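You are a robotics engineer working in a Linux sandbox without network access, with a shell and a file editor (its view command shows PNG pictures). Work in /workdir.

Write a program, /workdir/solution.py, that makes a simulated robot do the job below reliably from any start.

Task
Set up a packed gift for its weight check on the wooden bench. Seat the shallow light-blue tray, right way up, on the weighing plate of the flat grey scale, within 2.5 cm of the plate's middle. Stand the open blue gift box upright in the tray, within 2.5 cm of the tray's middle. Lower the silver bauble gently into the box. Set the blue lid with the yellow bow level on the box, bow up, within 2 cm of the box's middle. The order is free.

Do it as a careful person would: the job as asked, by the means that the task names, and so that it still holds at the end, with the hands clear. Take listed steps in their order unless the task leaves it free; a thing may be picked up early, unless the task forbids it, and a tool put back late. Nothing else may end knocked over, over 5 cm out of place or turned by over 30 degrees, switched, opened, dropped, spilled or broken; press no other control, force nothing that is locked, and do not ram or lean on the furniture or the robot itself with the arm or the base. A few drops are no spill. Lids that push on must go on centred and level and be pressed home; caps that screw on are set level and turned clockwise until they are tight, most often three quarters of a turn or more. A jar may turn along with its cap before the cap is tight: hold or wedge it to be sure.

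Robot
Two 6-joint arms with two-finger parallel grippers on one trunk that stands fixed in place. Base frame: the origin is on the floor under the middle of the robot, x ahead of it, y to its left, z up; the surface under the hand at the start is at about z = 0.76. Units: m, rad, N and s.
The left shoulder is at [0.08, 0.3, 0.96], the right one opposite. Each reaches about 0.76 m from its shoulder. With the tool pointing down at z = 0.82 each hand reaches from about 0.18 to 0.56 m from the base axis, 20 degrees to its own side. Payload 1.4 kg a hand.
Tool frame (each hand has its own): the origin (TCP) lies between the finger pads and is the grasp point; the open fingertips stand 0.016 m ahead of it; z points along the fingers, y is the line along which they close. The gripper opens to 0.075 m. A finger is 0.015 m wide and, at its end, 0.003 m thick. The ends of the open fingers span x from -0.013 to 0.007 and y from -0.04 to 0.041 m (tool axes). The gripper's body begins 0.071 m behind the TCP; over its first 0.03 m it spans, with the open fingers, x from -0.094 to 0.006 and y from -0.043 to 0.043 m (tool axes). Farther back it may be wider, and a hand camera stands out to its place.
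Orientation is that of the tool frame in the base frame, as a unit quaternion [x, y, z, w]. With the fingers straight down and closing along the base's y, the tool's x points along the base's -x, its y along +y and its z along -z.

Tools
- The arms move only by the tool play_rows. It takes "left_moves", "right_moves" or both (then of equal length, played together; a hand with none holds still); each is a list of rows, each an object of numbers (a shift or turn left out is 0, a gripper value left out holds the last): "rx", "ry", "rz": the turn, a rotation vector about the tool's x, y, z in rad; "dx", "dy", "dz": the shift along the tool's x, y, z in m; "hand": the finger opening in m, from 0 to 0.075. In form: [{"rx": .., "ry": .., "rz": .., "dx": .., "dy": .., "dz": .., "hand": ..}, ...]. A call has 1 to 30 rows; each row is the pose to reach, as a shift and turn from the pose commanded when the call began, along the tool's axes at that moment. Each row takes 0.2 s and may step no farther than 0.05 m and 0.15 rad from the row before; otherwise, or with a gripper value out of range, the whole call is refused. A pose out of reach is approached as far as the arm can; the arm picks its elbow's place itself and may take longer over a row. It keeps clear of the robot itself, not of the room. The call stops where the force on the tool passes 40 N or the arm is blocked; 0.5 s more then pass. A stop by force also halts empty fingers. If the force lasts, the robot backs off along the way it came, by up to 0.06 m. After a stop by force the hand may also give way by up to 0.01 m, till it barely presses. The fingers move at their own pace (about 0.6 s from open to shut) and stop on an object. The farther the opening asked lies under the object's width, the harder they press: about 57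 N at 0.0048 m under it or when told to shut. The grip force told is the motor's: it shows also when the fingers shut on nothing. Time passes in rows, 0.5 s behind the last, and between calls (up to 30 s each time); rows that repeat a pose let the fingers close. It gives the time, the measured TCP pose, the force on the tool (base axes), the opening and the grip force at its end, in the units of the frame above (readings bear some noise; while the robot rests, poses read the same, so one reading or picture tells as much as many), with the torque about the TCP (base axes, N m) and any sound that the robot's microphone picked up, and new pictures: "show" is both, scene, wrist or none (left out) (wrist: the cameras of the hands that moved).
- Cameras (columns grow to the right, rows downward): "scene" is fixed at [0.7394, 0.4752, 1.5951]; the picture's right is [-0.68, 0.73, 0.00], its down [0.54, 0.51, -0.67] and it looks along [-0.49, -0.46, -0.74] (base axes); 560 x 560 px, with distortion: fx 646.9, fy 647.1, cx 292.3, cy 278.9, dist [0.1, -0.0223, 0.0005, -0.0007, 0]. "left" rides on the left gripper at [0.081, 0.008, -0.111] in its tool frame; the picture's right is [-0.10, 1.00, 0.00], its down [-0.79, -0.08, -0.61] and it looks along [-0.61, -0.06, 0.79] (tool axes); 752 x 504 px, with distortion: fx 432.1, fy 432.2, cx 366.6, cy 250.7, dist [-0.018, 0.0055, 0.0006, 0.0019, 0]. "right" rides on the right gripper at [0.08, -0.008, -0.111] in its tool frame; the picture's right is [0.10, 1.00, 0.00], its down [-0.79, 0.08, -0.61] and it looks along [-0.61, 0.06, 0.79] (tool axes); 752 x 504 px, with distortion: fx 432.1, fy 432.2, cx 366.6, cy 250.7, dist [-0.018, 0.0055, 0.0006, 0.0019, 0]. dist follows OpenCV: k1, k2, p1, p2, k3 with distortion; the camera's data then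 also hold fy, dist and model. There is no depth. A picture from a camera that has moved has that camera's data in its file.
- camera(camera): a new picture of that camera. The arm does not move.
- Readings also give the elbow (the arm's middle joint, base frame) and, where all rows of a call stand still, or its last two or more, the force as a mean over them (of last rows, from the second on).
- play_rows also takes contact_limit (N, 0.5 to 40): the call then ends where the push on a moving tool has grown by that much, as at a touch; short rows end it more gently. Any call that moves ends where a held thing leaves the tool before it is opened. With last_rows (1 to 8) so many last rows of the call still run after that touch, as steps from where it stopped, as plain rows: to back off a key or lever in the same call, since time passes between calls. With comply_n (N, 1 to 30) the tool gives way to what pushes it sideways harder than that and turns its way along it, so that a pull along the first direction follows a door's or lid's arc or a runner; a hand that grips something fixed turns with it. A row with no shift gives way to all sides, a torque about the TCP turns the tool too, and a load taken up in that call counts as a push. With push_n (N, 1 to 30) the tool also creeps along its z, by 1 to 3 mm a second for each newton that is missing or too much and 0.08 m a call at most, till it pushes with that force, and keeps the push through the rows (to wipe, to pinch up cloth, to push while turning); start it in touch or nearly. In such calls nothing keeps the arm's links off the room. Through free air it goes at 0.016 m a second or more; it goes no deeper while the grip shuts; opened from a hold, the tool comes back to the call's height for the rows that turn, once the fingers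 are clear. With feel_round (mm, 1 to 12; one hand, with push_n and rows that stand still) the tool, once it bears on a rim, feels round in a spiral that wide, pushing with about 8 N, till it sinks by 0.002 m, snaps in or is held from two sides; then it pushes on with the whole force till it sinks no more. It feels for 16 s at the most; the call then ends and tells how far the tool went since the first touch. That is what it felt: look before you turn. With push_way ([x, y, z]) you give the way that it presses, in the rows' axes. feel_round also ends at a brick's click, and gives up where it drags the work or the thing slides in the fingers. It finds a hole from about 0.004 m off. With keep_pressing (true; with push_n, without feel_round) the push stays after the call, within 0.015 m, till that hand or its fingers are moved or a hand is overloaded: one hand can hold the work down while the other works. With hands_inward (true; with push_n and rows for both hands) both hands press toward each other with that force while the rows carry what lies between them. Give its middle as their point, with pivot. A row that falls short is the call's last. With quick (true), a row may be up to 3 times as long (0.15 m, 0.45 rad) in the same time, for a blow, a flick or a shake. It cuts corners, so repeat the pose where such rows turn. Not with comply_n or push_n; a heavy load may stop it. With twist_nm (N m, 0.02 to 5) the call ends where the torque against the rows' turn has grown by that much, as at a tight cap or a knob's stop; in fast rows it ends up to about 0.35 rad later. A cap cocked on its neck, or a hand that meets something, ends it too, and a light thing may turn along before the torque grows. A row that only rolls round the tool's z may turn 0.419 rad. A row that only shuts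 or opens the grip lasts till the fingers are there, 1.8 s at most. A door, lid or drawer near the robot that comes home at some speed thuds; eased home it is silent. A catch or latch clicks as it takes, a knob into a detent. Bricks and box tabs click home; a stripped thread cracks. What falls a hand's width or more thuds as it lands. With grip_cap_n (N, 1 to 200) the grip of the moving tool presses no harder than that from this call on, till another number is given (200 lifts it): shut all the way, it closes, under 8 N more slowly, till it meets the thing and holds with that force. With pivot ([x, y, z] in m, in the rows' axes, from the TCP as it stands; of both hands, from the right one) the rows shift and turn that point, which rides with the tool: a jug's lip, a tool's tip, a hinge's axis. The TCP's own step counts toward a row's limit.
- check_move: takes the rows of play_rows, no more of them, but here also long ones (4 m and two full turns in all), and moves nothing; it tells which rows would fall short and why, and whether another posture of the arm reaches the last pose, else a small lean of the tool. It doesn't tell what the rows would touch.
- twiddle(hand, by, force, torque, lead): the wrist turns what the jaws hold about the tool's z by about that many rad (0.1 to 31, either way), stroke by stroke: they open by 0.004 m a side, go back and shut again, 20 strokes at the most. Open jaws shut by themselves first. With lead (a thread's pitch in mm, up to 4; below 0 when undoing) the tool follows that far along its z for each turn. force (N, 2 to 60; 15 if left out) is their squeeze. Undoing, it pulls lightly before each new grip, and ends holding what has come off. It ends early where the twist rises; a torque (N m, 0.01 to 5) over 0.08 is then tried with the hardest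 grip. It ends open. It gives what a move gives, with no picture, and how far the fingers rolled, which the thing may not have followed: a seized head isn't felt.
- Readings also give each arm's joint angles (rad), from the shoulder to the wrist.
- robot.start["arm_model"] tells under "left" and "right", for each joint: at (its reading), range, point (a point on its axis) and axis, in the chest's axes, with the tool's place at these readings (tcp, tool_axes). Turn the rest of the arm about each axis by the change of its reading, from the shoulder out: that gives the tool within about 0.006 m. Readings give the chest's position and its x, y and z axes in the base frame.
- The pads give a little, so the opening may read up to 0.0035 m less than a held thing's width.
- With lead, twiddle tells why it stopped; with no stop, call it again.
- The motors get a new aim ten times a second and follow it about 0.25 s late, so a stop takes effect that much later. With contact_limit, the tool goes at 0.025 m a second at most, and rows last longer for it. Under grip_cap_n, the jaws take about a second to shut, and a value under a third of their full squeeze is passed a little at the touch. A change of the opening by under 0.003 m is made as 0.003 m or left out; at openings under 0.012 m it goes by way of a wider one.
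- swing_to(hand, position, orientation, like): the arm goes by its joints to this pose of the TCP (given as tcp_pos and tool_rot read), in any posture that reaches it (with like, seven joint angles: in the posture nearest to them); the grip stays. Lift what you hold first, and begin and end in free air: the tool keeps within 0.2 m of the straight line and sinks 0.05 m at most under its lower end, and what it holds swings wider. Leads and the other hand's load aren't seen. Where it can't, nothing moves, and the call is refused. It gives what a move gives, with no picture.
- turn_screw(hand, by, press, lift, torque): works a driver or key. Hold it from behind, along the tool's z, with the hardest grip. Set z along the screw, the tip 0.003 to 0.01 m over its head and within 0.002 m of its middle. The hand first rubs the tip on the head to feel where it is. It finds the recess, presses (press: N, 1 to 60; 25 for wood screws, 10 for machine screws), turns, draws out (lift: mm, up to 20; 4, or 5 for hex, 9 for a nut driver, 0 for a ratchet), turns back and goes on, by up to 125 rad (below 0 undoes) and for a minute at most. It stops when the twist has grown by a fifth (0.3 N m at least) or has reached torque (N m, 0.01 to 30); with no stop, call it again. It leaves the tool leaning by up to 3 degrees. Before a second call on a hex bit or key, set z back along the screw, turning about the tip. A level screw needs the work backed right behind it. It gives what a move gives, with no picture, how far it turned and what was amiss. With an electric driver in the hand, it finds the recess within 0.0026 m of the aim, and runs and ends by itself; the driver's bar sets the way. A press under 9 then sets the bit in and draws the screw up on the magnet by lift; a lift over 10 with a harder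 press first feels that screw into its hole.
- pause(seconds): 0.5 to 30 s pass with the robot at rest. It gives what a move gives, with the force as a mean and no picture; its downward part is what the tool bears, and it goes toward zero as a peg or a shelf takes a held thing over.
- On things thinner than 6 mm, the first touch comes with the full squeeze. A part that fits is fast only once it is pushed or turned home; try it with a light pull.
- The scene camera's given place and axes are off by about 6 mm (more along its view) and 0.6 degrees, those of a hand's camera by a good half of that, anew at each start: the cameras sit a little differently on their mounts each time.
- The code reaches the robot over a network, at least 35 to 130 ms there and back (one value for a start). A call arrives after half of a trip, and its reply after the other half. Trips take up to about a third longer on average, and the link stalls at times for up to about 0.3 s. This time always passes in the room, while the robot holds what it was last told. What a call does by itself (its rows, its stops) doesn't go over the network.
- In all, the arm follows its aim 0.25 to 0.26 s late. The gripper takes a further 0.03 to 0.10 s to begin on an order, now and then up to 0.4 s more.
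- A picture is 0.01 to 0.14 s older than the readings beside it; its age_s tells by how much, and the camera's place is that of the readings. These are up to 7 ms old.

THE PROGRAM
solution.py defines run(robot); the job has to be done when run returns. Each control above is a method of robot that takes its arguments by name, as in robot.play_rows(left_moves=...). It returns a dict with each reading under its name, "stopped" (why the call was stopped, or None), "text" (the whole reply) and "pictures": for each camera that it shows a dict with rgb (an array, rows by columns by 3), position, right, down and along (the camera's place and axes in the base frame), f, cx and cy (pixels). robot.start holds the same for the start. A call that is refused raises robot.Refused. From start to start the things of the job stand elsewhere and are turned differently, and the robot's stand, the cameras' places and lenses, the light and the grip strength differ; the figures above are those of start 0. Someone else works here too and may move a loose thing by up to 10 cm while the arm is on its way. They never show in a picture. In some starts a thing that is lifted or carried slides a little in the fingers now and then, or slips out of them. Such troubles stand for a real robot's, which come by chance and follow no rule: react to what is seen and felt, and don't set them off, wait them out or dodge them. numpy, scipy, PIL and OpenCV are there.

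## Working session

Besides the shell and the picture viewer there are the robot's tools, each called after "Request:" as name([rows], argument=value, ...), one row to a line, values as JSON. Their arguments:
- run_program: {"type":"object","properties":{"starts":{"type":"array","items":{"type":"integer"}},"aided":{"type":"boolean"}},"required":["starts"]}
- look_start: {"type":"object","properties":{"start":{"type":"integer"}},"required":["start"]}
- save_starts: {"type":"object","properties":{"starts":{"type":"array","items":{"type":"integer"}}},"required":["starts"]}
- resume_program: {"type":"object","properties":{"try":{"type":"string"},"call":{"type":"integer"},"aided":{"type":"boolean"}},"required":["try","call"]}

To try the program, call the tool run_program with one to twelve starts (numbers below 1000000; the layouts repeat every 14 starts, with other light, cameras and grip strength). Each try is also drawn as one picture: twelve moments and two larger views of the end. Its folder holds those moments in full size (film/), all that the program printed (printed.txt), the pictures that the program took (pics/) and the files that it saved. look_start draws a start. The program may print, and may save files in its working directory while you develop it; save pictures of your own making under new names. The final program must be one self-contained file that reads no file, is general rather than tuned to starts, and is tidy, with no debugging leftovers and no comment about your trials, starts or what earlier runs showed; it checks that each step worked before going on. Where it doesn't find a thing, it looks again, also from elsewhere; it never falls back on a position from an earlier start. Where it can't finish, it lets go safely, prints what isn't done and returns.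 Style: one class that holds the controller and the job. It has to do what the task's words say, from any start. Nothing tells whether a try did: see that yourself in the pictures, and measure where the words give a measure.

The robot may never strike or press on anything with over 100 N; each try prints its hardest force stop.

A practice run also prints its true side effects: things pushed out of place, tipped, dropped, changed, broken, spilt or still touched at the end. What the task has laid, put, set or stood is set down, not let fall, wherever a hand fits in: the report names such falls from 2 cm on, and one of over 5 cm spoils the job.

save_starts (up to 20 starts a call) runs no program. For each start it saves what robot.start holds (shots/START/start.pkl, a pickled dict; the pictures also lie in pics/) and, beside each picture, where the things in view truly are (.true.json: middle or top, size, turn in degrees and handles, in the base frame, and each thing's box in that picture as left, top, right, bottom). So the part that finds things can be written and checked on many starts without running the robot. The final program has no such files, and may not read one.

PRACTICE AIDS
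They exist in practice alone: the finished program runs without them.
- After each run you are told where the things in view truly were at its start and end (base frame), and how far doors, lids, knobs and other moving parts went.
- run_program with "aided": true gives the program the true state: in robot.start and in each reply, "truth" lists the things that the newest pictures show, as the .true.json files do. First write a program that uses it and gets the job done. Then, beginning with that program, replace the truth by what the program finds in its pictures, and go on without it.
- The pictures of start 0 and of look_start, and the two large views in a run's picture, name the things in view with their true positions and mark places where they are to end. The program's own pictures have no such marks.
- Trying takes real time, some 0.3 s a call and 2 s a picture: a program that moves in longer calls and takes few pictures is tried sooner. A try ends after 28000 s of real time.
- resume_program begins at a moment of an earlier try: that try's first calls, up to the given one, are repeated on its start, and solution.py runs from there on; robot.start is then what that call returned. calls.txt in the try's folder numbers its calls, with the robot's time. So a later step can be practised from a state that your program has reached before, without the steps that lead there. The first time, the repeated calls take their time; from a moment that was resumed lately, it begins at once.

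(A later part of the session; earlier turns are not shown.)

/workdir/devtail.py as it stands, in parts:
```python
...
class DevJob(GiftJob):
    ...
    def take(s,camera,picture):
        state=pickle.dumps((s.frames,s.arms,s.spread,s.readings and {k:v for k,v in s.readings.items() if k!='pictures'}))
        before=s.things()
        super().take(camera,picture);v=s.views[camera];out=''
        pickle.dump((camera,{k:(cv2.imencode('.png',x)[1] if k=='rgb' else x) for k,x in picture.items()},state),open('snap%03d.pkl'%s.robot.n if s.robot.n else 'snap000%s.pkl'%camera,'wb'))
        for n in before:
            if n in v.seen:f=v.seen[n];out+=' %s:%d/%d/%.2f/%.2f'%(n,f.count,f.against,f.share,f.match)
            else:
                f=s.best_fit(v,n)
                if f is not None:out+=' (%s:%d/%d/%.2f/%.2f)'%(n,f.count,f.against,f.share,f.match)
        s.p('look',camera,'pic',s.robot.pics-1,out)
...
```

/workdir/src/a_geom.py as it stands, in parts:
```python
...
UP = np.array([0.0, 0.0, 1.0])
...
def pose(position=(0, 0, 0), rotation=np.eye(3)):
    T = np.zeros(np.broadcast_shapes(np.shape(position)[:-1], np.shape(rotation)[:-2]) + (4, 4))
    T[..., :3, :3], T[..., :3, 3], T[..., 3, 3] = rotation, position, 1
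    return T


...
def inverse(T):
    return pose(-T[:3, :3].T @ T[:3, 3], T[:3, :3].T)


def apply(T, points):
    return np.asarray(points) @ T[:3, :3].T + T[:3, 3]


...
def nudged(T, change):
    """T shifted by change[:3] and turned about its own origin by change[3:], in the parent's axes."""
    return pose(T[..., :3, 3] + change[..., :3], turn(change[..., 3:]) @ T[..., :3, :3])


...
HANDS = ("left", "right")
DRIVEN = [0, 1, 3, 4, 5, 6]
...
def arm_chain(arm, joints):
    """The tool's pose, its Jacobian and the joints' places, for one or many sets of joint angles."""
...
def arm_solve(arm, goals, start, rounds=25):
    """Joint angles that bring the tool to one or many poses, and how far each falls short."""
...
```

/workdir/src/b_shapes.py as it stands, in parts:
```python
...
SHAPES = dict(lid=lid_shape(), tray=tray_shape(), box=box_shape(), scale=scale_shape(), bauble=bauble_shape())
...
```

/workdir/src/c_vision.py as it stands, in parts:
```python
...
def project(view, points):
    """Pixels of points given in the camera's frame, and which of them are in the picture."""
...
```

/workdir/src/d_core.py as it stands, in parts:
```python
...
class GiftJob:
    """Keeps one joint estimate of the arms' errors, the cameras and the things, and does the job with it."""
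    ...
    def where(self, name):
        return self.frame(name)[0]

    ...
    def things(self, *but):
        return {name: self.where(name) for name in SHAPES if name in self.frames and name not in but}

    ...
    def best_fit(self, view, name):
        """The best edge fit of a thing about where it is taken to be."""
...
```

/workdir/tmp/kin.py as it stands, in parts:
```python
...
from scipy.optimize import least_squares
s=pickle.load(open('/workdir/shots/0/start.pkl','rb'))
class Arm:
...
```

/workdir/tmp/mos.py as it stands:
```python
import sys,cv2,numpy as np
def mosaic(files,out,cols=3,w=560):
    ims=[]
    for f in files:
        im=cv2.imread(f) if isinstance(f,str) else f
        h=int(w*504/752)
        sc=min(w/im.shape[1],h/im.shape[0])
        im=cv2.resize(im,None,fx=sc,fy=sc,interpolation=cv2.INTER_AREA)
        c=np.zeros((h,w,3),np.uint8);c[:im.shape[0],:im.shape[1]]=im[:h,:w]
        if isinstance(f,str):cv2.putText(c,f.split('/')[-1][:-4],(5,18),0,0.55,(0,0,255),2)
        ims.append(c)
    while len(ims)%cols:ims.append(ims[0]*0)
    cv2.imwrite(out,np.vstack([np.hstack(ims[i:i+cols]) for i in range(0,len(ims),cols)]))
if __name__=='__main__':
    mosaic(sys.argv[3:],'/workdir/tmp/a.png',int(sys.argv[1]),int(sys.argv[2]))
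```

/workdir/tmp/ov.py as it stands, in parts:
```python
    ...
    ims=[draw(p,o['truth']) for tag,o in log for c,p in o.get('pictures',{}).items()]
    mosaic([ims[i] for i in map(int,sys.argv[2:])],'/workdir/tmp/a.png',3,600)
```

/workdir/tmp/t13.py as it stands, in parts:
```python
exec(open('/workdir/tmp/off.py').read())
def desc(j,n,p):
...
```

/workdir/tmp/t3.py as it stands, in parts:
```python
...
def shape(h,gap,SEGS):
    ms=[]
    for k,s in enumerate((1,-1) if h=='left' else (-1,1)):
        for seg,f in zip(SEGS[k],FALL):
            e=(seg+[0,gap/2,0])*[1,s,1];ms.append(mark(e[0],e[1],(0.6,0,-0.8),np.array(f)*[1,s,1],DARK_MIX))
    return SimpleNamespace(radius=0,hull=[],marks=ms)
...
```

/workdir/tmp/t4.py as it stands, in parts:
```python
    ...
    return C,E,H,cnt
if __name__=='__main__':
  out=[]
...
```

View /workdir/runs/007_start7/film.png

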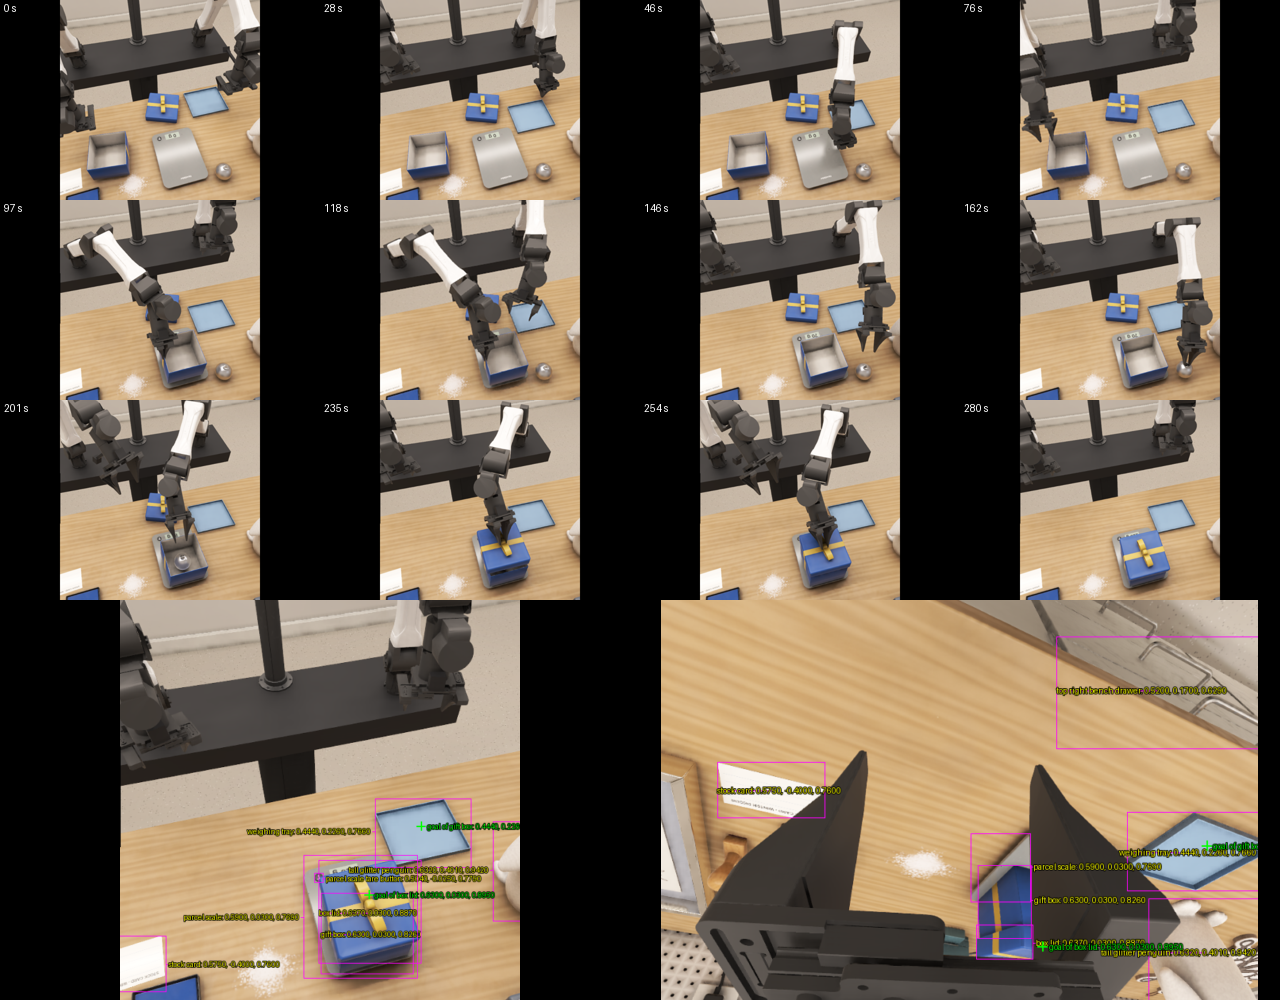

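```bash
cd /workdir; cut -c1-150 runs/007_start7/dev.txt | tail -n +121 | grep -v "glide .* [0-9] to"
```

```text
#87 look right pic 38  (tray:26/5/0.10/0.03) (box:148/0/0.39/0.25)
#88 look scene pic 39  (lid:10/0/0.14/0.11) (box:52/1/0.42/0.71) (scale:23/0/0.23/0.24) bauble:35/0/0.83/0.99
#88    truth box [0.628, 0.027, 0.832] [0.783, 0.881] 0.0 0 est [622.7  26.1 781.8] yaw -0.6 lean 0.2
#88 off [ 0.4 -3.1 13.2 -0.5  0.  -0.1]
#93 look left pic 40  (lid:14/0/0.04/0.04) box:152/4/0.58/0.67 scale:89/0/0.42/0.47 bauble:69/1/0.90/0.63
#94 look right pic 41  (tray:21/7/0.08/0.03) (box:149/0/0.40/0.25)
#95 look scene pic 42  (lid:10/0/0.14/0.11) box:47/2/0.44/0.70 (scale:17/0/0.17/0.23) bauble:35/0/0.83/0.98
#95    truth box [0.63, 0.029, 0.839] [0.789, 0.889] 0.0 1 est [626.7  29.5 790.5] yaw -0.6 lean 1.1
#95 off [ 4.4  0.2 21.9  0.3 -0.7 -0. ]
#100 glide right 20 to [612. -36. 851.] err [ 3.3  1.  10.8  0.4 -1.3  0.2] F [-5.5, -2.5, 3.3] gap 0.0025 
#101 look left pic 43  (lid:14/0/0.04/0.04) box:165/6/0.63/0.67 (scale:77/0/0.37/0.46) bauble:69/1/0.90/0.60
#102 look right pic 44  (tray:29/6/0.11/0.04) (box:147/0/0.39/0.27)
#103 look scene pic 45  (lid:10/1/0.14/0.11) box:45/0/0.43/0.69 (scale:22/0/0.22/0.22) bauble:34/0/0.81/0.99
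#103    truth box [0.63, 0.029, 0.827] [0.778, 0.876] 0.0 0 est [625.9  30.  778.9] yaw -0.3 lean 0.8
#103 off [ 3.6  0.6 10.3  0.4 -0.   0.2]
#104 fingers right 0.036 {} -> 0.0357 0.0 
#105 glide right 65 to [587. -37. 922.] err [ 3.8  2.5  3.2  0.9 -1.4  0.1] F [5.8, 2.8, 0.0] gap 0.0357 
#106 look left pic 46  (lid:14/0/0.04/0.04) (tray:5/1/0.04/0.07) box:166/6/0.64/0.74 (scale:81/0/0.39/0.46) bauble:67/2/0.87/0.60
#107 look right pic 47  (box:79/16/0.21/0.48)
#108 look scene pic 48  (lid:10/0/0.14/0.11) box:53/2/0.50/0.77 (scale:39/0/0.39/0.32) bauble:34/0/0.81/0.99
#108    truth box [0.63, 0.03, 0.827] [0.778, 0.875] 0.0 0 est [625.8  29.5 778.9] yaw -0.3 lean 0.2
#108 off [ 3.5 -0.  10.3 -0.2  0.3  0.3]
#108 plan bauble left tilt 53 hd -18>-0 at [-13.  -0.] c2.09
#109 glide right 324 to [270. -34. 953.] err [-0.6  0.   1.8  0.4 -0.6 -0.1] F [2.6, 3.3, 0.1] gap 0.0745 
#110 glide right 240 to [ 270. -270.  980.] err [-0.9  0.1 -2.5 -0.5  0.6 -0.1] F [-3.1, -0.1, -2.2] gap 0.0745 
#111 glide left 54 to [507. 180. 900.] err [-0.7  0.  -1.7  0.3  0.2 -0.1] F [-2.0, -0.4, -1.2] gap 0.043 
#112 glide left 148 to [651. 180. 888.] err [ 0.6  1.5  2.  -0.2 -0.   0.2] F [-1.3, 0.2, 1.2] gap 0.0361 
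#113 look left pic 49  (box:163/0/0.31/0.33) (bauble:50/1/0.42/0.34)
#114 look scene pic 50  lid:69/0/0.95/0.79 box:52/2/0.50/0.77 scale:50/0/0.50/0.33 (bauble:20/1/0.48/0.99)
#115 glide left 39 to [659. 178. 852.] err [ 2.3  0.2  3.7 -0.2 -0.7 -0.1] F [-6.4, 3.0, 2.1] gap 0.0361 
#118 look left pic 51  (box:194/0/0.37/0.22) bauble:105/0/0.88/0.42
#119 glide left 31 to [682. 170. 834.] err [-1.7  0.4 -2.4 -0.1  0.3 -0.1] F [-7.3, 2.0, 1.1] gap 0.0361 
#122 look left pic 52  (box:184/5/0.37/0.30) bauble:111/0/0.93/0.33
#123 look scene pic 53  lid:69/0/0.95/0.78 box:69/2/0.56/0.77 scale:57/0/0.56/0.32 (bauble:22/1/0.52/0.85)
#123    truth bauble [0.696, 0.167, 0.797] [0.76, 0.835] 9.0 0 est [694.  166.4 789.9] yaw -7.8 lean 0.0
#123 grip err [ 0.   0.8  0.2  0.   0.  -0. ]
#124 fingers left 0.0 {'grip_cap_n': 15} -> 0.0137 14.2 
#125 look left pic 54  (box:195/9/0.40/0.27) bauble:110/0/0.92/0.36
#126 look scene pic 55  lid:69/0/0.95/0.79 box:53/2/0.50/0.78 scale:55/0/0.54/0.32 (bauble:21/1/0.50/0.84)
#126    truth bauble [0.696, 0.168, 0.797] [0.76, 0.835] 9.0 1 est [693.9 166.6 789.4] yaw -6.0 lean 0.5
#127 glide left 25 to [682. 171. 859.] err [-0.7 -0.  -8.9  0.1  0.8  0. ] F [-1.5, -0.4, -2.8] gap 0.0137 
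#128 look left pic 56  (box:198/3/0.40/0.27) bauble:106/1/0.88/0.47
#129 look scene pic 57  lid:69/0/0.95/0.79 box:70/2/0.56/0.77 scale:54/0/0.53/0.32 bauble:31/1/0.74/0.85
#129    truth bauble [0.695, 0.168, 0.813] [0.775, 0.851] 9.0 1 est [693.1 167.7 805.5] yaw -3.1 lean 4.7
#129 in hand [-1.2 -2.  -0.2  4.  -1.6 -4.8]
#130 glide left 120 to [682. 172. 970.] err [ 2.1 -1.2 -0.6 -0.2 -0.5 -0.2] F [10.8, -2.1, 3.3] gap 0.0137 
#131 glide left 72 to [613. 172. 970.] err [-5.   1.2 -6.8  0.3  1.   0.1] F [-3.3, 1.2, -2.2] gap 0.0137 
#132 glide left 146 to [613.  27. 970.] err [ 0.7 -1.9 19.2 -0.8 -1.6 -0.2] F [-3.4, 3.1, -0.5] gap 0.0137 
#133 glide left 22 to [613.  27. 967.] err [-1.1  0.1 -8.6  0.1  0.7  0.1] F [-5.1, 3.8, 0.0] gap 0.0137 
#134 look left pic 58  (box:70/0/0.17/0.11) bauble:102/1/0.85/0.20
#135 look scene pic 59  lid:33/0/0.45/0.40 box:56/2/0.53/0.67 scale:44/0/0.44/0.29 bauble:39/0/0.81/0.06
#135    truth bauble [0.628, 0.027, 0.92] [0.881, 0.96] 22.0 4 est [623.3  26.4 913.2] yaw 9.8 lean 1.1
#136 glide right 166 to [ 269. -109. 1007.] err [ 0.7 -1.2 -0.6 -0.4  0.2 -0. ] F [0.2, -0.5, 0.5] gap 0.0745 
#137 glide right 145 to [ 408. -109. 1037.] err [-2.4  0.8  0.6 -0.1 -0.1  0.4] F [-2.7, -0.1, -0.7] gap 0.0745 
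#138 look right pic 60  (tray:6/3/0.06/0.03) box:129/1/0.67/0.69 (scale:12/0/0.08/0.10) bauble:48/0/0.79/0.32
#139 glide left 91 to [612.  28. 867.] err [ 1.   0.7  5.3 -0.1 -0.  -0.1] F [0.1, 0.5, 2.4] gap 0.0137 
#143 look right pic 61  box:111/1/0.58/0.61
#144 look left pic 62  (box:117/0/0.39/0.00)
#145 look scene pic 63  lid:37/0/0.51/0.39 box:55/2/0.52/0.66 (scale:22/0/0.22/0.19)
#145    truth bauble [0.63, 0.03, 0.828] [0.788, 0.867] 23.0 3 est [624.8  29.1 821.3] yaw 9.8 lean 0.8
#145 off [-1.  -0.1  8.   0.4  0.3 -0. ]
#150 look right pic 64  box:113/1/0.58/0.61
#151 look left pic 65  (box:119/0/0.40/0.03)
#152 look scene pic 66  lid:37/0/0.51/0.40 box:53/2/0.50/0.66 (scale:24/0/0.24/0.18)
#152    truth bauble [0.63, 0.029, 0.827] [0.788, 0.867] 23.0 3 est [624.7  29.4 821.1] yaw 9.7 lean 0.8
#152 off [-1.1  0.3  7.9  0.2  0.5 -0.1]
#154 glide left 13 to [612.  28. 854.] err [ 0.5 -0.6  5.5 -0.1 -0.3 -0. ] F [0.0, -1.1, 2.0] gap 0.0137 
#155 look right pic 67  box:105/1/0.54/0.59
#156 look left pic 68  (box:118/0/0.39/0.04)
#157 look scene pic 69  lid:38/0/0.52/0.40 box:52/2/0.50/0.64 (scale:22/0/0.22/0.18)
#157    truth bauble [0.632, 0.029, 0.822] [0.783, 0.862] 23.0 3 est [626.6  28.5 815.9] yaw 9.8 lean 0.1
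#157 off [ 0.8 -0.7  2.7 -0.  -0.3 -0.1]
#158 fingers left 0.036 {} -> 0.0357 0.2 
#159 glide left 62 to [579.  28. 912.] err [ 2.   0.9  0.8 -0.5 -0.3  0.1] F [5.3, -2.8, -0.1] gap 0.0357 
#160 look right pic 70  box:134/1/0.69/0.78 (scale:11/0/0.07/0.09)
#161 look left pic 71  (box:47/70/0.14/0.22)
#162 look scene pic 72  lid:32/0/0.44/0.36 box:68/2/0.55/0.73 scale:44/0/0.44/0.30
#162    truth bauble [0.632, 0.029, 0.819] [0.78, 0.859] 23.0 3 est [626.6  28.5 815.9] yaw 9.8 lean 0.1
#162 off [ 0.8 -0.7  2.6 -0.  -0.3 -0.1]
#162 plan lid left tilt 53 hd -21>-0 at [-13.  -0.] c1.05
#163 glide right 144 to [ 270. -110. 1008.] err [ 2.3  1.3  4.   1.3 -0.9 -0.1] F [2.4, -0.4, -0.2] gap 0.0745 
#164 glide right 168 to [ 270. -270.  980.] err [-1.1  1.  -1.8 -0.3  1.1 -0. ] F [-2.8, 0.7, -2.5] gap 0.0745 
#165 glide left 277 to [306.  29. 887.] err [ 0.  -0.9  2.3 -0.2 -0.3  0. ] F [2.9, -2.3, -1.0] gap 0.0458 
#166 glide left 38 to [306.  48. 860.] err [-2.2  2.5 -2.4  0.8  0.5 -0.3] F [0.1, -1.2, 1.7] gap 0.0458 
#168 look left pic 73  lid:165/5/0.55/0.60 (box:54/0/0.42/0.44) scale:56/0/0.47/0.36
#169 look scene pic 74  lid:69/1/0.95/0.88 box:70/2/0.56/0.75 scale:48/0/0.48/0.26
#170 glide left 35 to [314.  46. 824.] err [ 0.1 -1.1  1.8 -0.3 -0.1 -0.1] F [-0.8, 0.0, 3.5] gap 0.0458 
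#171 look left pic 75  lid:151/14/0.52/0.55 (box:46/2/0.35/0.37) (scale:19/8/0.16/0.29)
#172 glide left 32 to [336.  37. 806.] err [-1.2  2.2 -1.1  0.   0.1  0.2] F [-2.5, 2.0, 1.8] gap 0.0458 
#174 look left pic 76  (lid:94/36/0.36/0.20) (box:50/5/0.35/0.27)
#175 look scene pic 77  lid:62/1/0.85/0.79 box:54/2/0.51/0.75 scale:47/0/0.47/0.24
#175    truth lid [0.351, 0.03, 0.786] [0.76, 0.812] -21.0 0 est [348.   32.2 759.8] yaw 158.5 lean 0.1
#175 grip err [-0.3  0.8 -0.   0.1  0.3  0.1]
#176 fingers left 0.0 {'grip_cap_n': 25} -> 0.0172 20.8 
#177 look left pic 78  (lid:81/82/0.33/0.30) (tray:6/0/0.07/0.31) (box:34/0/0.24/0.31)
#178 look scene pic 79  lid:64/3/0.86/0.82 box:70/2/0.56/0.76 scale:46/0/0.46/0.24
#178    truth lid [0.351, 0.03, 0.786] [0.76, 0.812] -27.0 0 est [347.5  31.7 760.1] yaw 153.1 lean 0.4
#179 glide left 25 to [336.  35. 831.] err [-0.9  0.  -2.   0.1  0.1 -0.1] F [-0.2, 1.1, -5.6] gap 0.0172 
#180 look left pic 80  (lid:102/5/0.39/0.34) (box:35/0/0.24/0.23)
#181 look scene pic 81  lid:65/2/0.87/0.78 box:53/2/0.50/0.75 scale:45/0/0.45/0.25
#181    truth lid [0.35, 0.03, 0.809] [0.782, 0.835] -27.0 0 est [347.6  31.9 783.5] yaw 153.1 lean 0.4
#181 in hand [-0.2  2.7 -1.3 -0.4  0.4  4.9]
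#182 glide left 108 to [336.  35. 937.] err [-0.2  1.2 -0.9  0.1  0.  -0.1] F [1.2, 0.1, -3.9] gap 0.0172 
#183 glide left 26 to [336.  26. 937.] err [ 1.   0.5 -0.9  0.4 -0.  -0.4] F [-0.2, 2.1, -0.8] gap 0.0172 
#184 glide left 279 to [614.  26. 945.] err [-3.3 -1.3  1.   0.3  0.5  0.1] F [-10.9, 7.3, -2.2] gap 0.0172 
#185 look left pic 82  (lid:121/23/0.48/0.37)
#186 look scene pic 83  lid:57/2/0.52/0.25 (box:20/1/0.19/0.27) (scale:23/0/0.23/0.11)
#186    truth lid [0.629, 0.023, 0.937] [0.91, 0.963] 0.0 0 est [621.5  23.7 906.3] yaw 179.3 lean 0.7
#187 glide right 162 to [ 269. -112. 1004.] err [ 0.7 -2.4 -0.3 -0.6  0.2 -0.3] F [-1.6, -4.0, -3.4] gap 0.0745 
#188 glide right 143 to [ 405. -112. 1031.] err [-1.   1.7  2.5  0.5 -0.6  0.4] F [-3.8, -0.4, -2.5] gap 0.0745 
#189 look right pic 84  lid:57/6/0.47/0.40 (tray:6/3/0.06/0.02) box:119/1/0.62/0.54 (scale:12/0/0.08/0.10)
#190 glide left 23 to [614.  28. 926.] err [ 1.9  0.5  7.1 -0.5 -0.8  0.2] F [0.7, -0.7, 0.9] gap 0.0172 
#194 look right pic 85  lid:53/3/0.44/0.33 (tray:6/4/0.06/0.02) (box:73/1/0.38/0.43) (scale:12/0/0.08/0.09)
#195 look left pic 86  (lid:114/19/0.45/0.26)
#196 look scene pic 87  lid:49/2/0.46/0.18 (box:11/2/0.09/0.21) (scale:26/0/0.26/0.11)
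#196    truth lid [0.631, 0.03, 0.901] [0.874, 0.928] 0.0 1 est [627.5  30.2 876.1] yaw 179.6 lean 0.7
#196 off [ 1.2  0.8 26.6  0.2  0.2 -0.1]
#201 look right pic 88  lid:51/3/0.42/0.31 (tray:6/4/0.06/0.02) box:82/1/0.43/0.43 (scale:11/0/0.07/0.09)
#202 look left pic 89  (lid:114/19/0.45/0.30)
#203 look scene pic 90  lid:49/2/0.46/0.19 (box:13/2/0.12/0.30) (scale:30/0/0.30/0.11)
#203    truth lid [0.63, 0.031, 0.907] [0.88, 0.934] 0.0 0 est [625.9  30.4 881.9] yaw 179.8 lean 0.7
#203 off [-0.3  1.  32.5 -0.2  0.4  0.1]
#208 glide left 40 to [615.  28. 891.] err [ 6.  -0.5 21.8 -1.  -2.6  0.3] F [-1.7, 0.4, 2.7] gap 0.0172 
#209 look right pic 91  (lid:22/13/0.18/0.02) (tray:6/4/0.06/0.02) (box:64/2/0.33/0.34) (scale:11/0/0.07/0.09)
#210 look left pic 92  lid:124/10/0.48/0.13
#211 look scene pic 93  (lid:35/5/0.33/0.17) (box:8/0/0.08/0.15) (scale:26/0/0.26/0.13)
#211    truth lid [0.635, 0.029, 0.893] [0.859, 0.927] -1.0 7 est [632.6  28.4 869.3] yaw 179.9 lean 1.2
#211 off [ 6.6 -1.3 19.8 -0.9 -1.5  0.2]
#212 fingers left 0.046 {} -> 0.0462 0.0 
#213 glide left 61 to [587.  25. 955.] err [ 3.  -0.4  6.3 -0.7  0.   0.2] F [5.4, -2.8, -0.1] gap 0.0462 
#214 look right pic 94  lid:60/2/0.52/0.19 (box:68/0/0.35/0.41) (scale:11/0/0.07/0.07)
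#215 look left pic 95  (lid:18/23/0.08/0.15)
#216 look scene pic 96  lid:59/2/0.56/0.16 (box:10/1/0.10/0.15) (scale:40/0/0.40/0.19)
#216    truth lid [0.637, 0.03, 0.887] [0.847, 0.927] 0.0 12 est [628.4  29.9 861.8] yaw 179.2 lean 12.4
#216 off [ 1.3  0.5 12.3  0.2 11.9 -0.5]
#217 glide left 415 to [270. 270. 980.] err [-0.   0.6  2.1  0.4 -0.6 -0.3] F [2.3, -2.0, 1.3] gap 0.075 
#218 glide right 142 to [ 270. -109. 1007.] err [ 1.9  0.2  3.3  0.5 -1.   0.2] F [3.0, 1.3, 1.8] gap 0.0745 
#219 glide right 167 to [ 270. -270.  980.] err [-1.   1.1 -2.4  0.2  1.2  0.1] F [-0.2, 2.3, 0.1] gap 0.0745 
```

```bash
cd /workdir; ls runs/007_start7/pics/*.png | xargs -n1 basename | tr '\n' ' '; ls runs/007_start7/film
```

```text
000_left.png 000_right.png 000_scene.png 006_scene.png 007_left.png 008_right.png 010_left.png 011_scene.png 013_left.png 019_left.png 020_scene.png 022_left.png 023_scene.png 025_left.png 026_scene.png 032_left.png 033_scene.png 038_left.png 039_scene.png 044_left.png 045_scene.png 052_left.png 053_scene.png 056_left.png 057_scene.png 065_right.png 066_scene.png 068_right.png 070_right.png 071_scene.png 073_right.png 074_scene.png 076_right.png 077_scene.png 083_right.png 084_scene.png 089_left.png 095_left.png 096_right.png 097_scene.png 102_left.png 103_right.png 105_scene.png 112_left.png 113_right.png 114_scene.png 117_left.png 118_right.png 119_scene.png 125_left.png 126_scene.png 130_left.png 135_left.png 136_scene.png 138_left.png 139_scene.png 141_left.png 142_scene.png 147_left.png 148_scene.png 151_right.png 157_right.png 158_left.png 159_scene.png 164_right.png 165_left.png 166_scene.png 169_right.png 170_left.png 171_scene.png 174_right.png 175_left.png 176_scene.png 183_left.png 184_scene.png 186_left.png 189_left.png 190_scene.png 192_left.png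 193_scene.png 195_left.png 196_scene.png 200_left.png 201_scene.png 204_right.png 209_right.png 210_left.png 211_scene.png 216_right.png 217_left.png 218_scene.png 224_right.png 225_left.png 226_scene.png 229_right.png 230_left.png 231_scene.png 00_0s.png
01_28s.png
02_46s.png
03_76s.png
04_97s.png
05_118s.png
06_146s.png
07_162s.png
08_201s.png
09_235s.png
10_254s.png
11_280s.png
```

```bash
cd /workdir; cat > tmp/snap.py <<'E'
exec(open('/workdir/tmp/off.py').read())
def load(run,n):
    d=glob.glob(f'/workdir/runs/{run}*')[0]
    camera,pic,state=pickle.load(open(f'{d}/snap{n:03d}.pkl','rb'));pic['rgb']=cv2.imdecode(pic['rgb'],1)
    j=GiftJob(SimpleNamespace(start=START));j.frames,j.arms,j.spread,j.readings=pickle.loads(state)
    return j,camera,pic
START=pickle.load(open('/workdir/shots/0/start.pkl','rb'))
def draw(j,camera,only=None,dots=True):
    v=j.views[camera];sc=2 if camera=='scene' else 1.5;im=cv2.resize(v.rgb[:,:,::-1],None,fx=sc,fy=sc,interpolation=cv2.INTER_CUBIC);txt=''
    cov=cv2.resize(v.covered,im.shape[1::-1])>0.5
    im[cov]=im[cov]*[1,0.8,1]+[0,0,20]*(im[cov]<230)
    for n in j.things():
        f=v.seen.get(n) or j.best_fit(v,n)
        if f is None or (only and n not in only):continue
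        txt+=(' %s:%d/%d/%.2f/%.2f' if n in v.seen else ' (%s:%d/%d/%.2f/%.2f)')%(n,f.count,f.against,f.share,f.match)
        px=project(v,apply(f.pose,f.edges.places))[0]
        if dots:
          for t,h,g in zip(px,f.edges.hit,f.good):
            cv2.circle(im,tuple(((t+0.5)*sc*16-8).astype(int)),24,(0,255,0) if g else (0,0,255) if h else (255,0,255),-1,cv2.LINE_AA,4)
    if camera=='scene':
        c=project(v,apply(inverse(j.where('scene')),j.where(only[0] if only else 'scale')[:3,3]+UP*0.04))[0]*sc
        x,y=int(np.clip(c[0]-282,0,im.shape[1]-564)),int(np.clip(c[1]-189,0,im.shape[0]-378));im=cv2.resize(im[y:y+378,x:x+564],None,fx=2,fy=2)
    else:im=np.ascontiguousarray(im[::-1,::-1])
    return im,txt
if __name__=='__main__':
    ims=[];only=[a for a in sys.argv[2:] if a in SHAPES]
    for n in [int(a) for a in sys.argv[2:] if a.isdigit()]:
        j,camera,pic=load(sys.argv[1],n);j.take(camera,pic);im,txt=draw(j,camera,only,'-n' not in sys.argv);print(n,camera,txt)
        cv2.putText(im,str(n),(5,30),0,1,(0,0,255),2);ims.append(im)
    cols=1 if len(ims)==1 else 2 if len(ims)<=4 else 3
    mosaic(ims,'/workdir/tmp/a.png',cols,{1:1100,2:750,3:600}[cols])
E
python3 tmp/snap.py 007 9 62 81 87 113 122 143 174 201
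```

```text
9 left  (lid:17/0/0.05/0.03) tray:134/0/0.60/0.47 scale:115/0/0.82/0.69 (bauble:7/0/0.14/0.09)
62 right  (box:43/0/0.12/0.37)
81 left  (lid:14/0/0.04/0.04) (tray:5/1/0.04/0.07) box:145/4/0.55/0.69 scale:116/0/0.55/0.47 bauble:68/1/0.89/0.63
87 right  (tray:26/5/0.10/0.03) (box:148/0/0.39/0.25)
113 left  (box:163/0/0.31/0.33) (bauble:50/1/0.42/0.34)
122 left  (box:184/5/0.37/0.30) bauble:111/0/0.93/0.33
143 right  box:111/1/0.58/0.61
174 left  (lid:94/36/0.36/0.20) (box:50/5/0.35/0.27)
201 right  lid:51/3/0.42/0.31 (tray:6/4/0.06/0.02) box:82/1/0.43/0.43 (scale:11/0/0.07/0.09)
```

View /workdir/tmp/a.png

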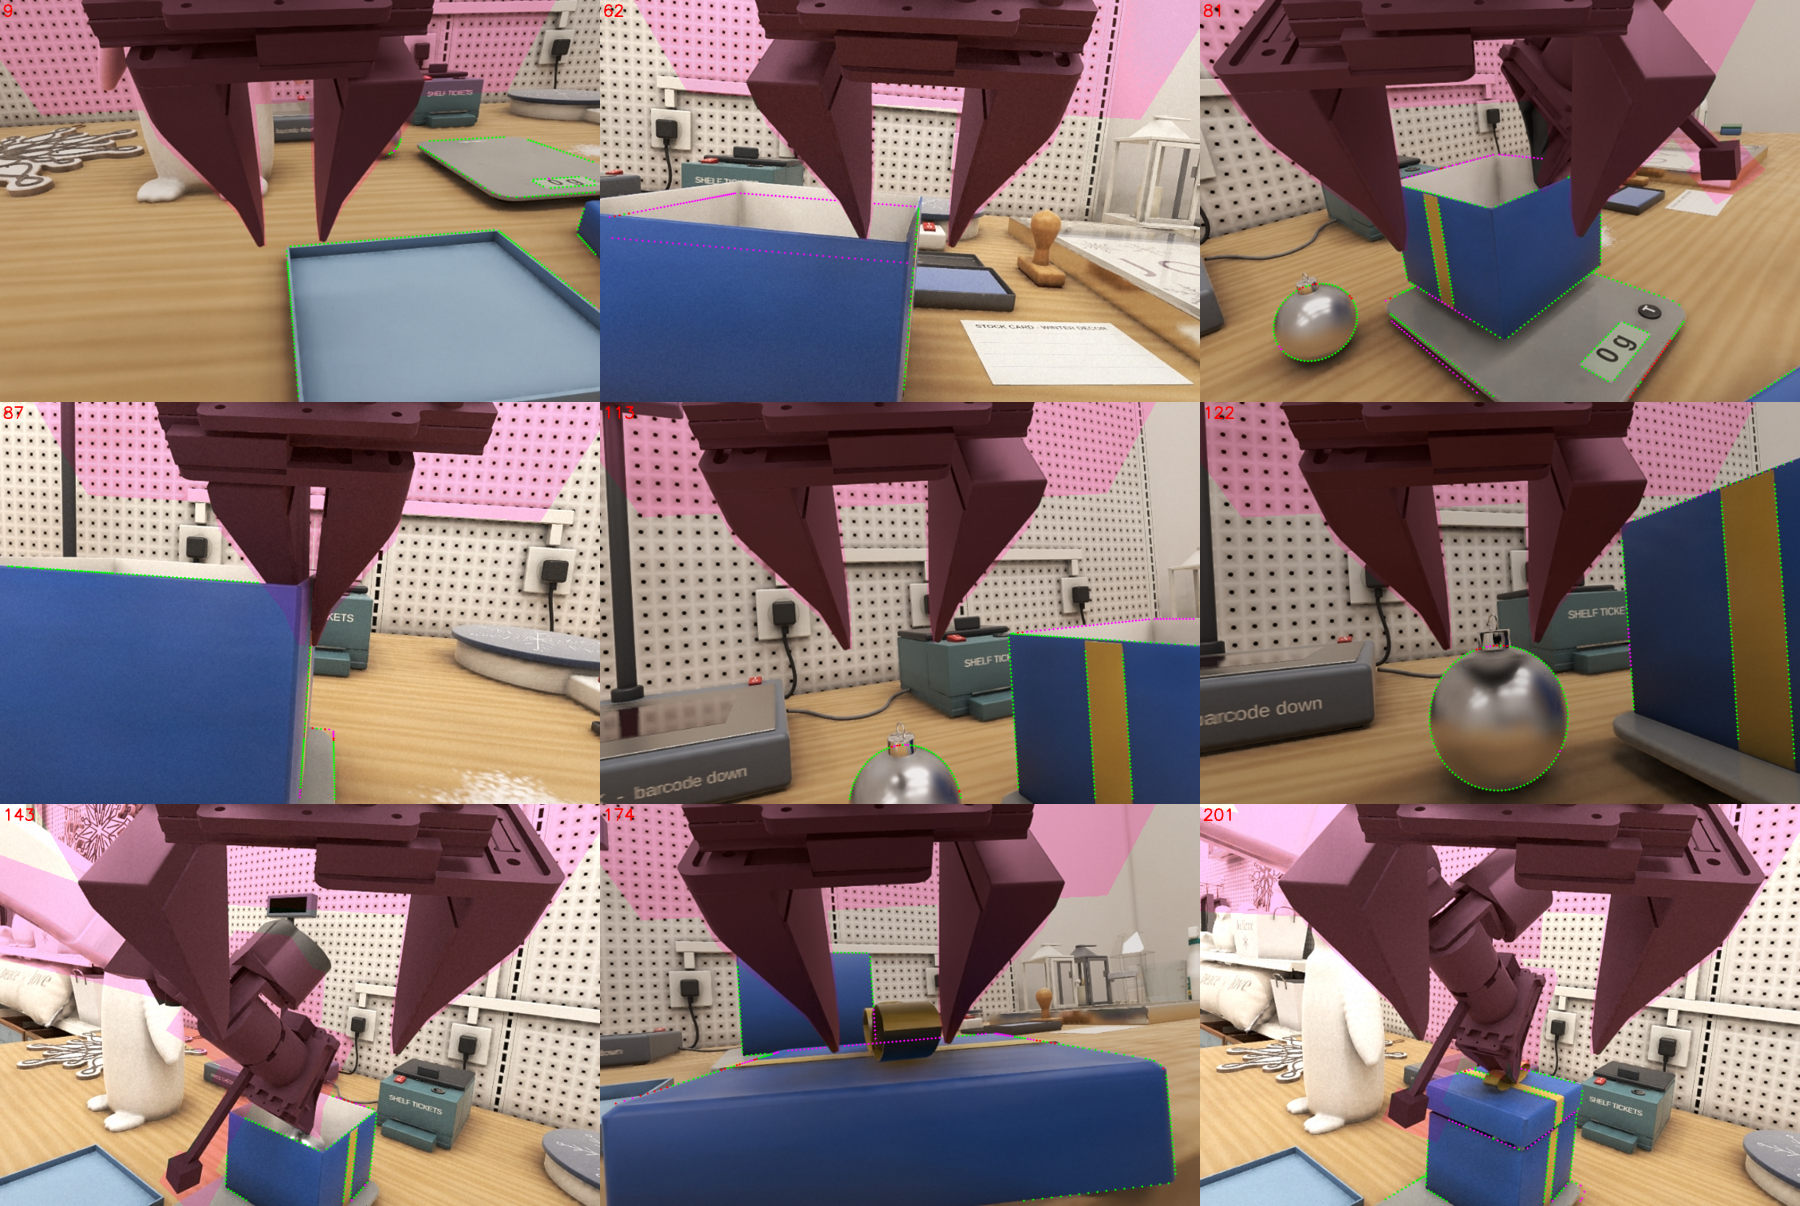

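```bash
cd /workdir; cat > tmp/t14.py <<'E'
exec(open('/workdir/tmp/off.py').read())
def moves(run):
    d=glob.glob(f'/workdir/runs/{run}*')[0];log=pickle.load(open(d+'/log.pkl','rb'))
    _,_,state=pickle.load(open(d+'/snap000scene.pkl','rb'));_,arms,_,rd=pickle.loads(state);out={h:[] for h in HANDS}
    for n,(name,k,o) in enumerate(log,1):
        if name!='play_rows':continue
        h='left' if 'left_moves' in k else 'right';arm=arms[h]
        rows=np.array([[r.get(a,0) for a in("dx","dy","dz","rx","ry","rz")] for r in k[h+'_moves']])
        aims=arm.aim@nudged(np.eye(4),rows);T=pose(o[h+'_tcp_pos'],Rotation.from_quat(o[h+'_tool_rot']).as_matrix())
        q=arm_solve(arm,T,np.array(o[h+'_joint angles'])[DRIVEN])[0];qc=arm_solve(arm,aims,q)[0];q0c=arm_solve(arm,arm.aim,arm.joints)[0]
        _,J,P=arm_chain(arm,q);A=J[3:].T
        cm=[(P[1]+P[2])/2,(P[2]+P[3])/2,P[4],(P[5]*2+T[:3,3])/3];ms=[1.3,1.0,0.5,0.8]
        tau=np.array([sum(m*9.8*np.cross(c-P[j],-UP)@A[j] for c,m,kk in zip(cm,ms,(1,2,3,5)) if kk>=j) for j in range(6)])
        out[h].append(SimpleNamespace(n=n,q=q,q0=arm.joints,qc=np.vstack([q0c,qc]),tau=tau,rows=len(rows),stopped=o['stopped']))
        arm.aim=T if o['stopped'] else aims[-1];arm.joints=q
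    return out
if __name__=='__main__':
  M=moves(sys.argv[1]);np.set_printoptions(precision=1,formatter={'float':lambda x:'%6.1f'%x})
  for m in M[sys.argv[2]]:
    if int(sys.argv[3])<=m.n<=int(sys.argv[4]):print('%3d %2d'%(m.n,m.rows),'dq',np.clip((m.q-m.q0)*1000,-999,999),'lag',(m.qc[-1]-m.q)*1000,'tau',m.tau[1:4])
E
python3 tmp/t14.py 007 left 1 160
```

```text
  1  8 dq [  18.7 -567.0  480.2   36.9    3.3 -145.4] lag [   7.3   -7.5    6.4    6.7    1.5   -3.3] tau [   3.7    4.5    0.1]
  2  4 dq [ 175.1  -47.9 -146.5  144.2   10.5    5.1] lag [   7.6   -7.7   -6.8    0.9    4.6    6.7] tau [   3.5    4.7    0.2]
  8 10 dq [-249.3  107.2  522.5 -968.8  -25.8   58.4] lag [  -3.0    1.9   13.4  -14.7   -4.3    4.9] tau [   4.0    4.4    0.7]
 11  4 dq [   9.2  146.7   65.8 -225.3   10.9    6.9] lag [   4.5    5.2    6.1   -7.3    7.9   10.0] tau [   4.5    3.8    0.7]
 13  5 dq [   7.5  144.5  -35.4 -111.8    7.9    9.8] lag [   2.1    9.7   -8.4   -7.8    5.7    4.3] tau [   5.2    3.4    0.7]
 14  2 dq [  -4.4    5.8    6.4   -4.0   -1.0   -2.1] lag [  -5.0    7.3    3.0   -1.1   -6.6   -8.0] tau [   5.2    3.3    0.7]
 15  2 dq [   2.1   -4.1  -11.4    9.8   -5.1   -4.9] lag [   1.3   -8.3   -2.7    0.9   -3.2   -6.0] tau [   5.3    3.4    0.7]
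 16  2 dq [  -5.4    1.4    6.3   -9.9    3.2    2.1] lag [  -1.6    8.8    7.1   -4.8    6.6    4.3] tau [   5.2    3.4    0.7]
 19  6 dq [  -1.5    5.7    3.7    0.9   -1.5    0.9] lag [  -0.1    3.2    3.4   -5.8    8.1    3.5] tau [   5.2    3.3    0.7]
 22  5 dq [  -0.4  -93.6  -27.3  122.7    2.7    3.0] lag [   0.3  -10.0   -7.5    5.4    3.9    0.4] tau [   4.9    3.7    0.7]
 25  4 dq [  -0.5 -151.5  -87.3  240.8   -0.5   -2.4] lag [   0.8   -6.6   -7.2   -0.0    4.4    2.8] tau [   4.5    4.4    0.7]
 26 12 dq [ 684.4  235.1 -276.6  122.3  280.6  632.7] lag [   6.3    6.7   -5.5    2.0    9.3    2.8] tau [   6.3    4.4    0.6]
 27 13 dq [-257.6  823.0 -999.0  481.3  -92.4 -257.4] lag [  -3.7   10.3   18.8   -2.5   -9.6   -6.1] tau [  11.9    5.2    0.7]
 28  4 dq [  -4.5   15.2  164.5 -142.0  -11.4    5.6] lag [  -3.0   16.4  -11.7    9.5   -5.8    1.7] tau [  11.8    5.1    0.7]
 31  2 dq [   2.0   26.4  -35.1    5.8    4.1   -7.3] lag [   0.5    7.3    3.3  -14.6    4.5   -4.7] tau [  11.9    5.1    0.7]
 32  2 dq [  -2.3   -5.2   11.8  -20.5   -1.3    2.8] lag [  -2.1  -10.8   11.9  -10.7   -2.5    5.8] tau [  11.9    5.1    0.7]
 33  2 dq [   2.9   -0.5   10.9   -7.6    0.4    3.1] lag [   1.9  -12.8    6.2   -4.2    4.9    3.7] tau [  11.9    5.1    0.7]
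 34  2 dq [  -3.4   -1.8    4.3    2.0    1.2   -3.2] lag [  -1.9  -12.7   -7.2    4.1    4.0   -4.5] tau [  11.9    5.1    0.7]
 37  2 dq [   3.4    0.8   -8.0    6.2   -3.2   -0.2] lag [   1.0  -14.2   -4.0    0.5   -4.2    6.6] tau [  11.9    5.1    0.7]
 38  2 dq [  -3.8    0.2   -0.1   -6.3    1.7    1.3] lag [  -1.4  -15.5   -0.6   -2.4    5.1    6.3] tau [  11.9    5.1    0.7]
 39  2 dq [   2.2   -2.5    3.4    5.4   -1.5    1.1] lag [   2.2  -14.1    0.9    1.6    7.1    5.4] tau [  11.9    5.1    0.7]
 40  2 dq [  -1.2    2.9   -6.4    1.1    5.3    1.6] lag [   0.9   -7.4   -0.7   -7.1    3.2   -6.5] tau [  11.9    5.1    0.7]
 43  2 dq [   2.7   -1.0   -0.5    1.6   -5.9   -0.2] lag [   0.6  -15.9   10.7  -10.3   -3.6   -6.4] tau [  11.9    5.1    0.7]
 44  2 dq [  -4.1   -5.6   15.7  -16.0    2.6   -3.2] lag [  -1.2  -11.4   -2.4    3.4    6.1   -4.7] tau [  11.9    5.1    0.7]
 45  2 dq [   1.7    3.7  -15.5   16.9    1.1    1.9] lag [   3.0    5.8   -2.8    0.9    5.2    4.4] tau [  11.9    5.1    0.7]
 46  2 dq [   2.4   -2.1    5.6   -6.6   -1.8   -5.8] lag [   1.0    8.2    2.1   -2.3   -3.9   -0.6] tau [  11.9    5.1    0.7]
 47  5 dq [  -3.8   18.1   -2.9  -12.1    1.6    6.4] lag [  -0.5    4.4   23.3  -21.5    5.3    5.7] tau [  11.9    5.1    0.7]
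 50  3 dq [  -0.7   -5.0   12.4  -12.3   -0.7   -1.0] lag [   0.1    9.4   10.9   -9.2    6.0    6.7] tau [  11.9    5.1    0.7]
 51  8 dq [   8.4 -151.7   46.1  117.1    0.9   13.4] lag [   6.5  -21.7    3.0    2.1   10.6    5.8] tau [  11.4    5.1    0.7]
 54 16 dq [ 355.9 -930.6  999.0   10.0   18.6  215.5] lag [   2.5   -9.9    7.1    7.1    3.4    2.7] tau [   5.0    4.8    0.4]
 55 10 dq [-547.8 -145.7  -76.4  388.8 -191.3 -678.5] lag [  -5.9   -1.3   -6.2    3.4   -7.3  -10.8] tau [   3.7    4.6    0.2]
 56  2 dq [  -7.9  -21.3   -4.3   -2.5   -6.4  -12.0] lag [  -1.9   -8.9   -7.1   -3.4   -1.5   -2.7] tau [   3.6    4.7    0.2]
 78  8 dq [ 473.7   13.9  147.5 -392.5   48.4  268.6] lag [   8.6    3.3    1.1   -2.6    9.8   10.5] tau [   4.0    5.0    0.6]
 79 14 dq [-332.2  657.0 -603.9 -242.1 -241.5 -473.2] lag [  -2.3    6.9   -0.4   -2.5   -3.1   -7.5] tau [   9.1    5.2    0.8]
 80  2 dq [  -6.2    1.8    6.7  -11.1   -2.3   -9.9] lag [  -2.0    8.5    6.6   -3.2   -3.2   -5.3] tau [   9.1    5.2    0.8]
111  5 dq [ -89.3 -142.6  340.4 -367.8   33.3  116.2] lag [  -4.9  -10.8    5.9   -8.0    1.4    6.4] tau [   8.0    5.1    1.0]
112  9 dq [ -46.6  447.0 -597.2  -25.7   74.2  156.2] lag [  -2.6    9.3    2.5   -9.4    0.6    4.6] tau [  11.2    5.5    1.2]
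115  3 dq [   3.8   82.9   -2.3  -92.0    1.2   -1.6] lag [   3.5   11.7    5.0   -7.5    3.4   -3.4] tau [  11.5    5.4    1.2]
116  2 dq [   1.4    1.7   10.8    5.3    2.8    0.6] lag [   3.4   12.0    4.1   -1.3    3.1    4.9] tau [  11.5    5.4    1.2]
117  2 dq [  -0.1    3.0   -6.8    4.0   -2.7   -1.0] lag [   3.6    9.5   -1.5   -3.9    5.8    6.0] tau [  11.5    5.4    1.2]
119  5 dq [   8.5  134.3 -172.7   37.3    4.4   10.9] lag [   4.9   12.5  -11.0    0.3    8.0    4.8] tau [  12.1    5.5    1.2]
120  2 dq [   1.4    2.1  -12.7    0.1    4.1   -2.8] lag [   4.4   11.7   -7.5    3.6    7.3   -3.5] tau [  12.2    5.5    1.2]
121  2 dq [  -1.1   -2.1    1.5    6.5    3.3    4.0] lag [   2.3   -0.5   -0.2   -0.5   -1.2    3.3] tau [  12.1    5.5    1.2]
124  6 dq [   0.8    1.5   -0.6   -0.8   -0.2   -1.3] lag [   1.5   -2.0    0.4    0.3   -1.0    4.6] tau [  12.1    5.5    1.2]
127  5 dq [   0.0  -17.8  -40.5   71.6   -0.1    0.5] lag [   1.5  -23.2   -1.4   -1.3   -0.9    3.8] tau [  12.1    5.5    1.2]
130  8 dq [  -0.7  -10.8 -451.6  453.7   -3.1   -1.8] lag [   2.2   -6.3   -1.9   11.7    2.2    5.6] tau [  12.1    5.6    1.2]
131  5 dq [  62.2 -418.3  751.1 -317.0  167.0   76.6] lag [   3.9  -18.6  -20.8    7.9    5.0    3.6] tau [  10.0    5.6    1.2]
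132  9 dq [ 294.7  346.4 -680.6  335.1  337.5  227.6] lag [   1.7   14.0    5.1   -0.3    4.5    6.8] tau [  11.8    5.5    1.2]
133  3 dq [  -2.5   13.4   70.4  -37.9   -3.1    7.4] lag [  -2.7   10.6  -10.8    5.8   -1.5    2.4] tau [  11.9    5.5    1.1]
139 13 dq [  -5.2   -2.1  366.7 -397.0    5.2    3.5] lag [  -1.8   14.1    8.1  -12.7    7.7    4.4] tau [  11.8    5.5    1.2]
140  2 dq [   3.9    8.9    5.5   -9.1    2.8    1.8] lag [   1.4   10.4   12.5  -16.6    8.2    4.9] tau [  11.8    5.5    1.2]
141  2 dq [  -3.1   -3.2   15.1  -15.1   -2.7   -0.5] lag [  -0.9   -7.3    0.4   -4.4   11.3    5.9] tau [  11.8    5.5    1.2]
142  2 dq [   4.0    2.9   -9.5   11.4    7.6    1.8] lag [   0.7  -10.4   -2.7   -4.3    5.8    4.9] tau [  11.8    5.5    1.2]
146  2 dq [  -2.9   -2.1    2.8   -6.2   -3.7   -0.4] lag [  -2.2  -12.5    6.5   -9.4   -3.0    7.4] tau [  11.8    5.5    1.2]
147  2 dq [   1.6   -2.5    5.6   -8.4   -1.0    0.5] lag [   0.0  -11.8    2.5   -1.4   -2.1    8.1] tau [  11.8    5.5    1.2]
148  2 dq [   0.1    1.8   -2.2    6.0    4.2    4.1] lag [  -3.5  -14.0   -3.0    1.5    4.4    5.0] tau [  11.8    5.5    1.2]
149  2 dq [  -1.5    0.3   -1.7    7.3   -6.6   -1.2] lag [  -2.6  -15.6   -1.8   -4.7   -0.9   -4.6] tau [  11.8    5.5    1.2]
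153  2 dq [   0.1   -0.0   -0.9   -7.6    5.2    2.0] lag [  -0.2  -18.4    9.4   -8.1    5.6   -2.1] tau [  11.8    5.5    1.2]
154  5 dq [   1.2    6.4   20.4  -32.0   -0.4   -2.4] lag [   0.5    9.8   12.2  -14.4   -4.5   -3.5] tau [  11.8    5.5    1.2]
158  3 dq [  -0.1   -1.6    5.9   -5.2   -2.6   -1.3] lag [   0.6   11.3    6.2   -9.2   -1.8   -2.2] tau [  11.8    5.4    1.2]
159  8 dq [  27.3 -190.0  129.8   61.4   19.4   25.3] lag [   5.6  -16.6    6.7    5.1   11.2    2.3] tau [  11.0    5.5    1.2]
```

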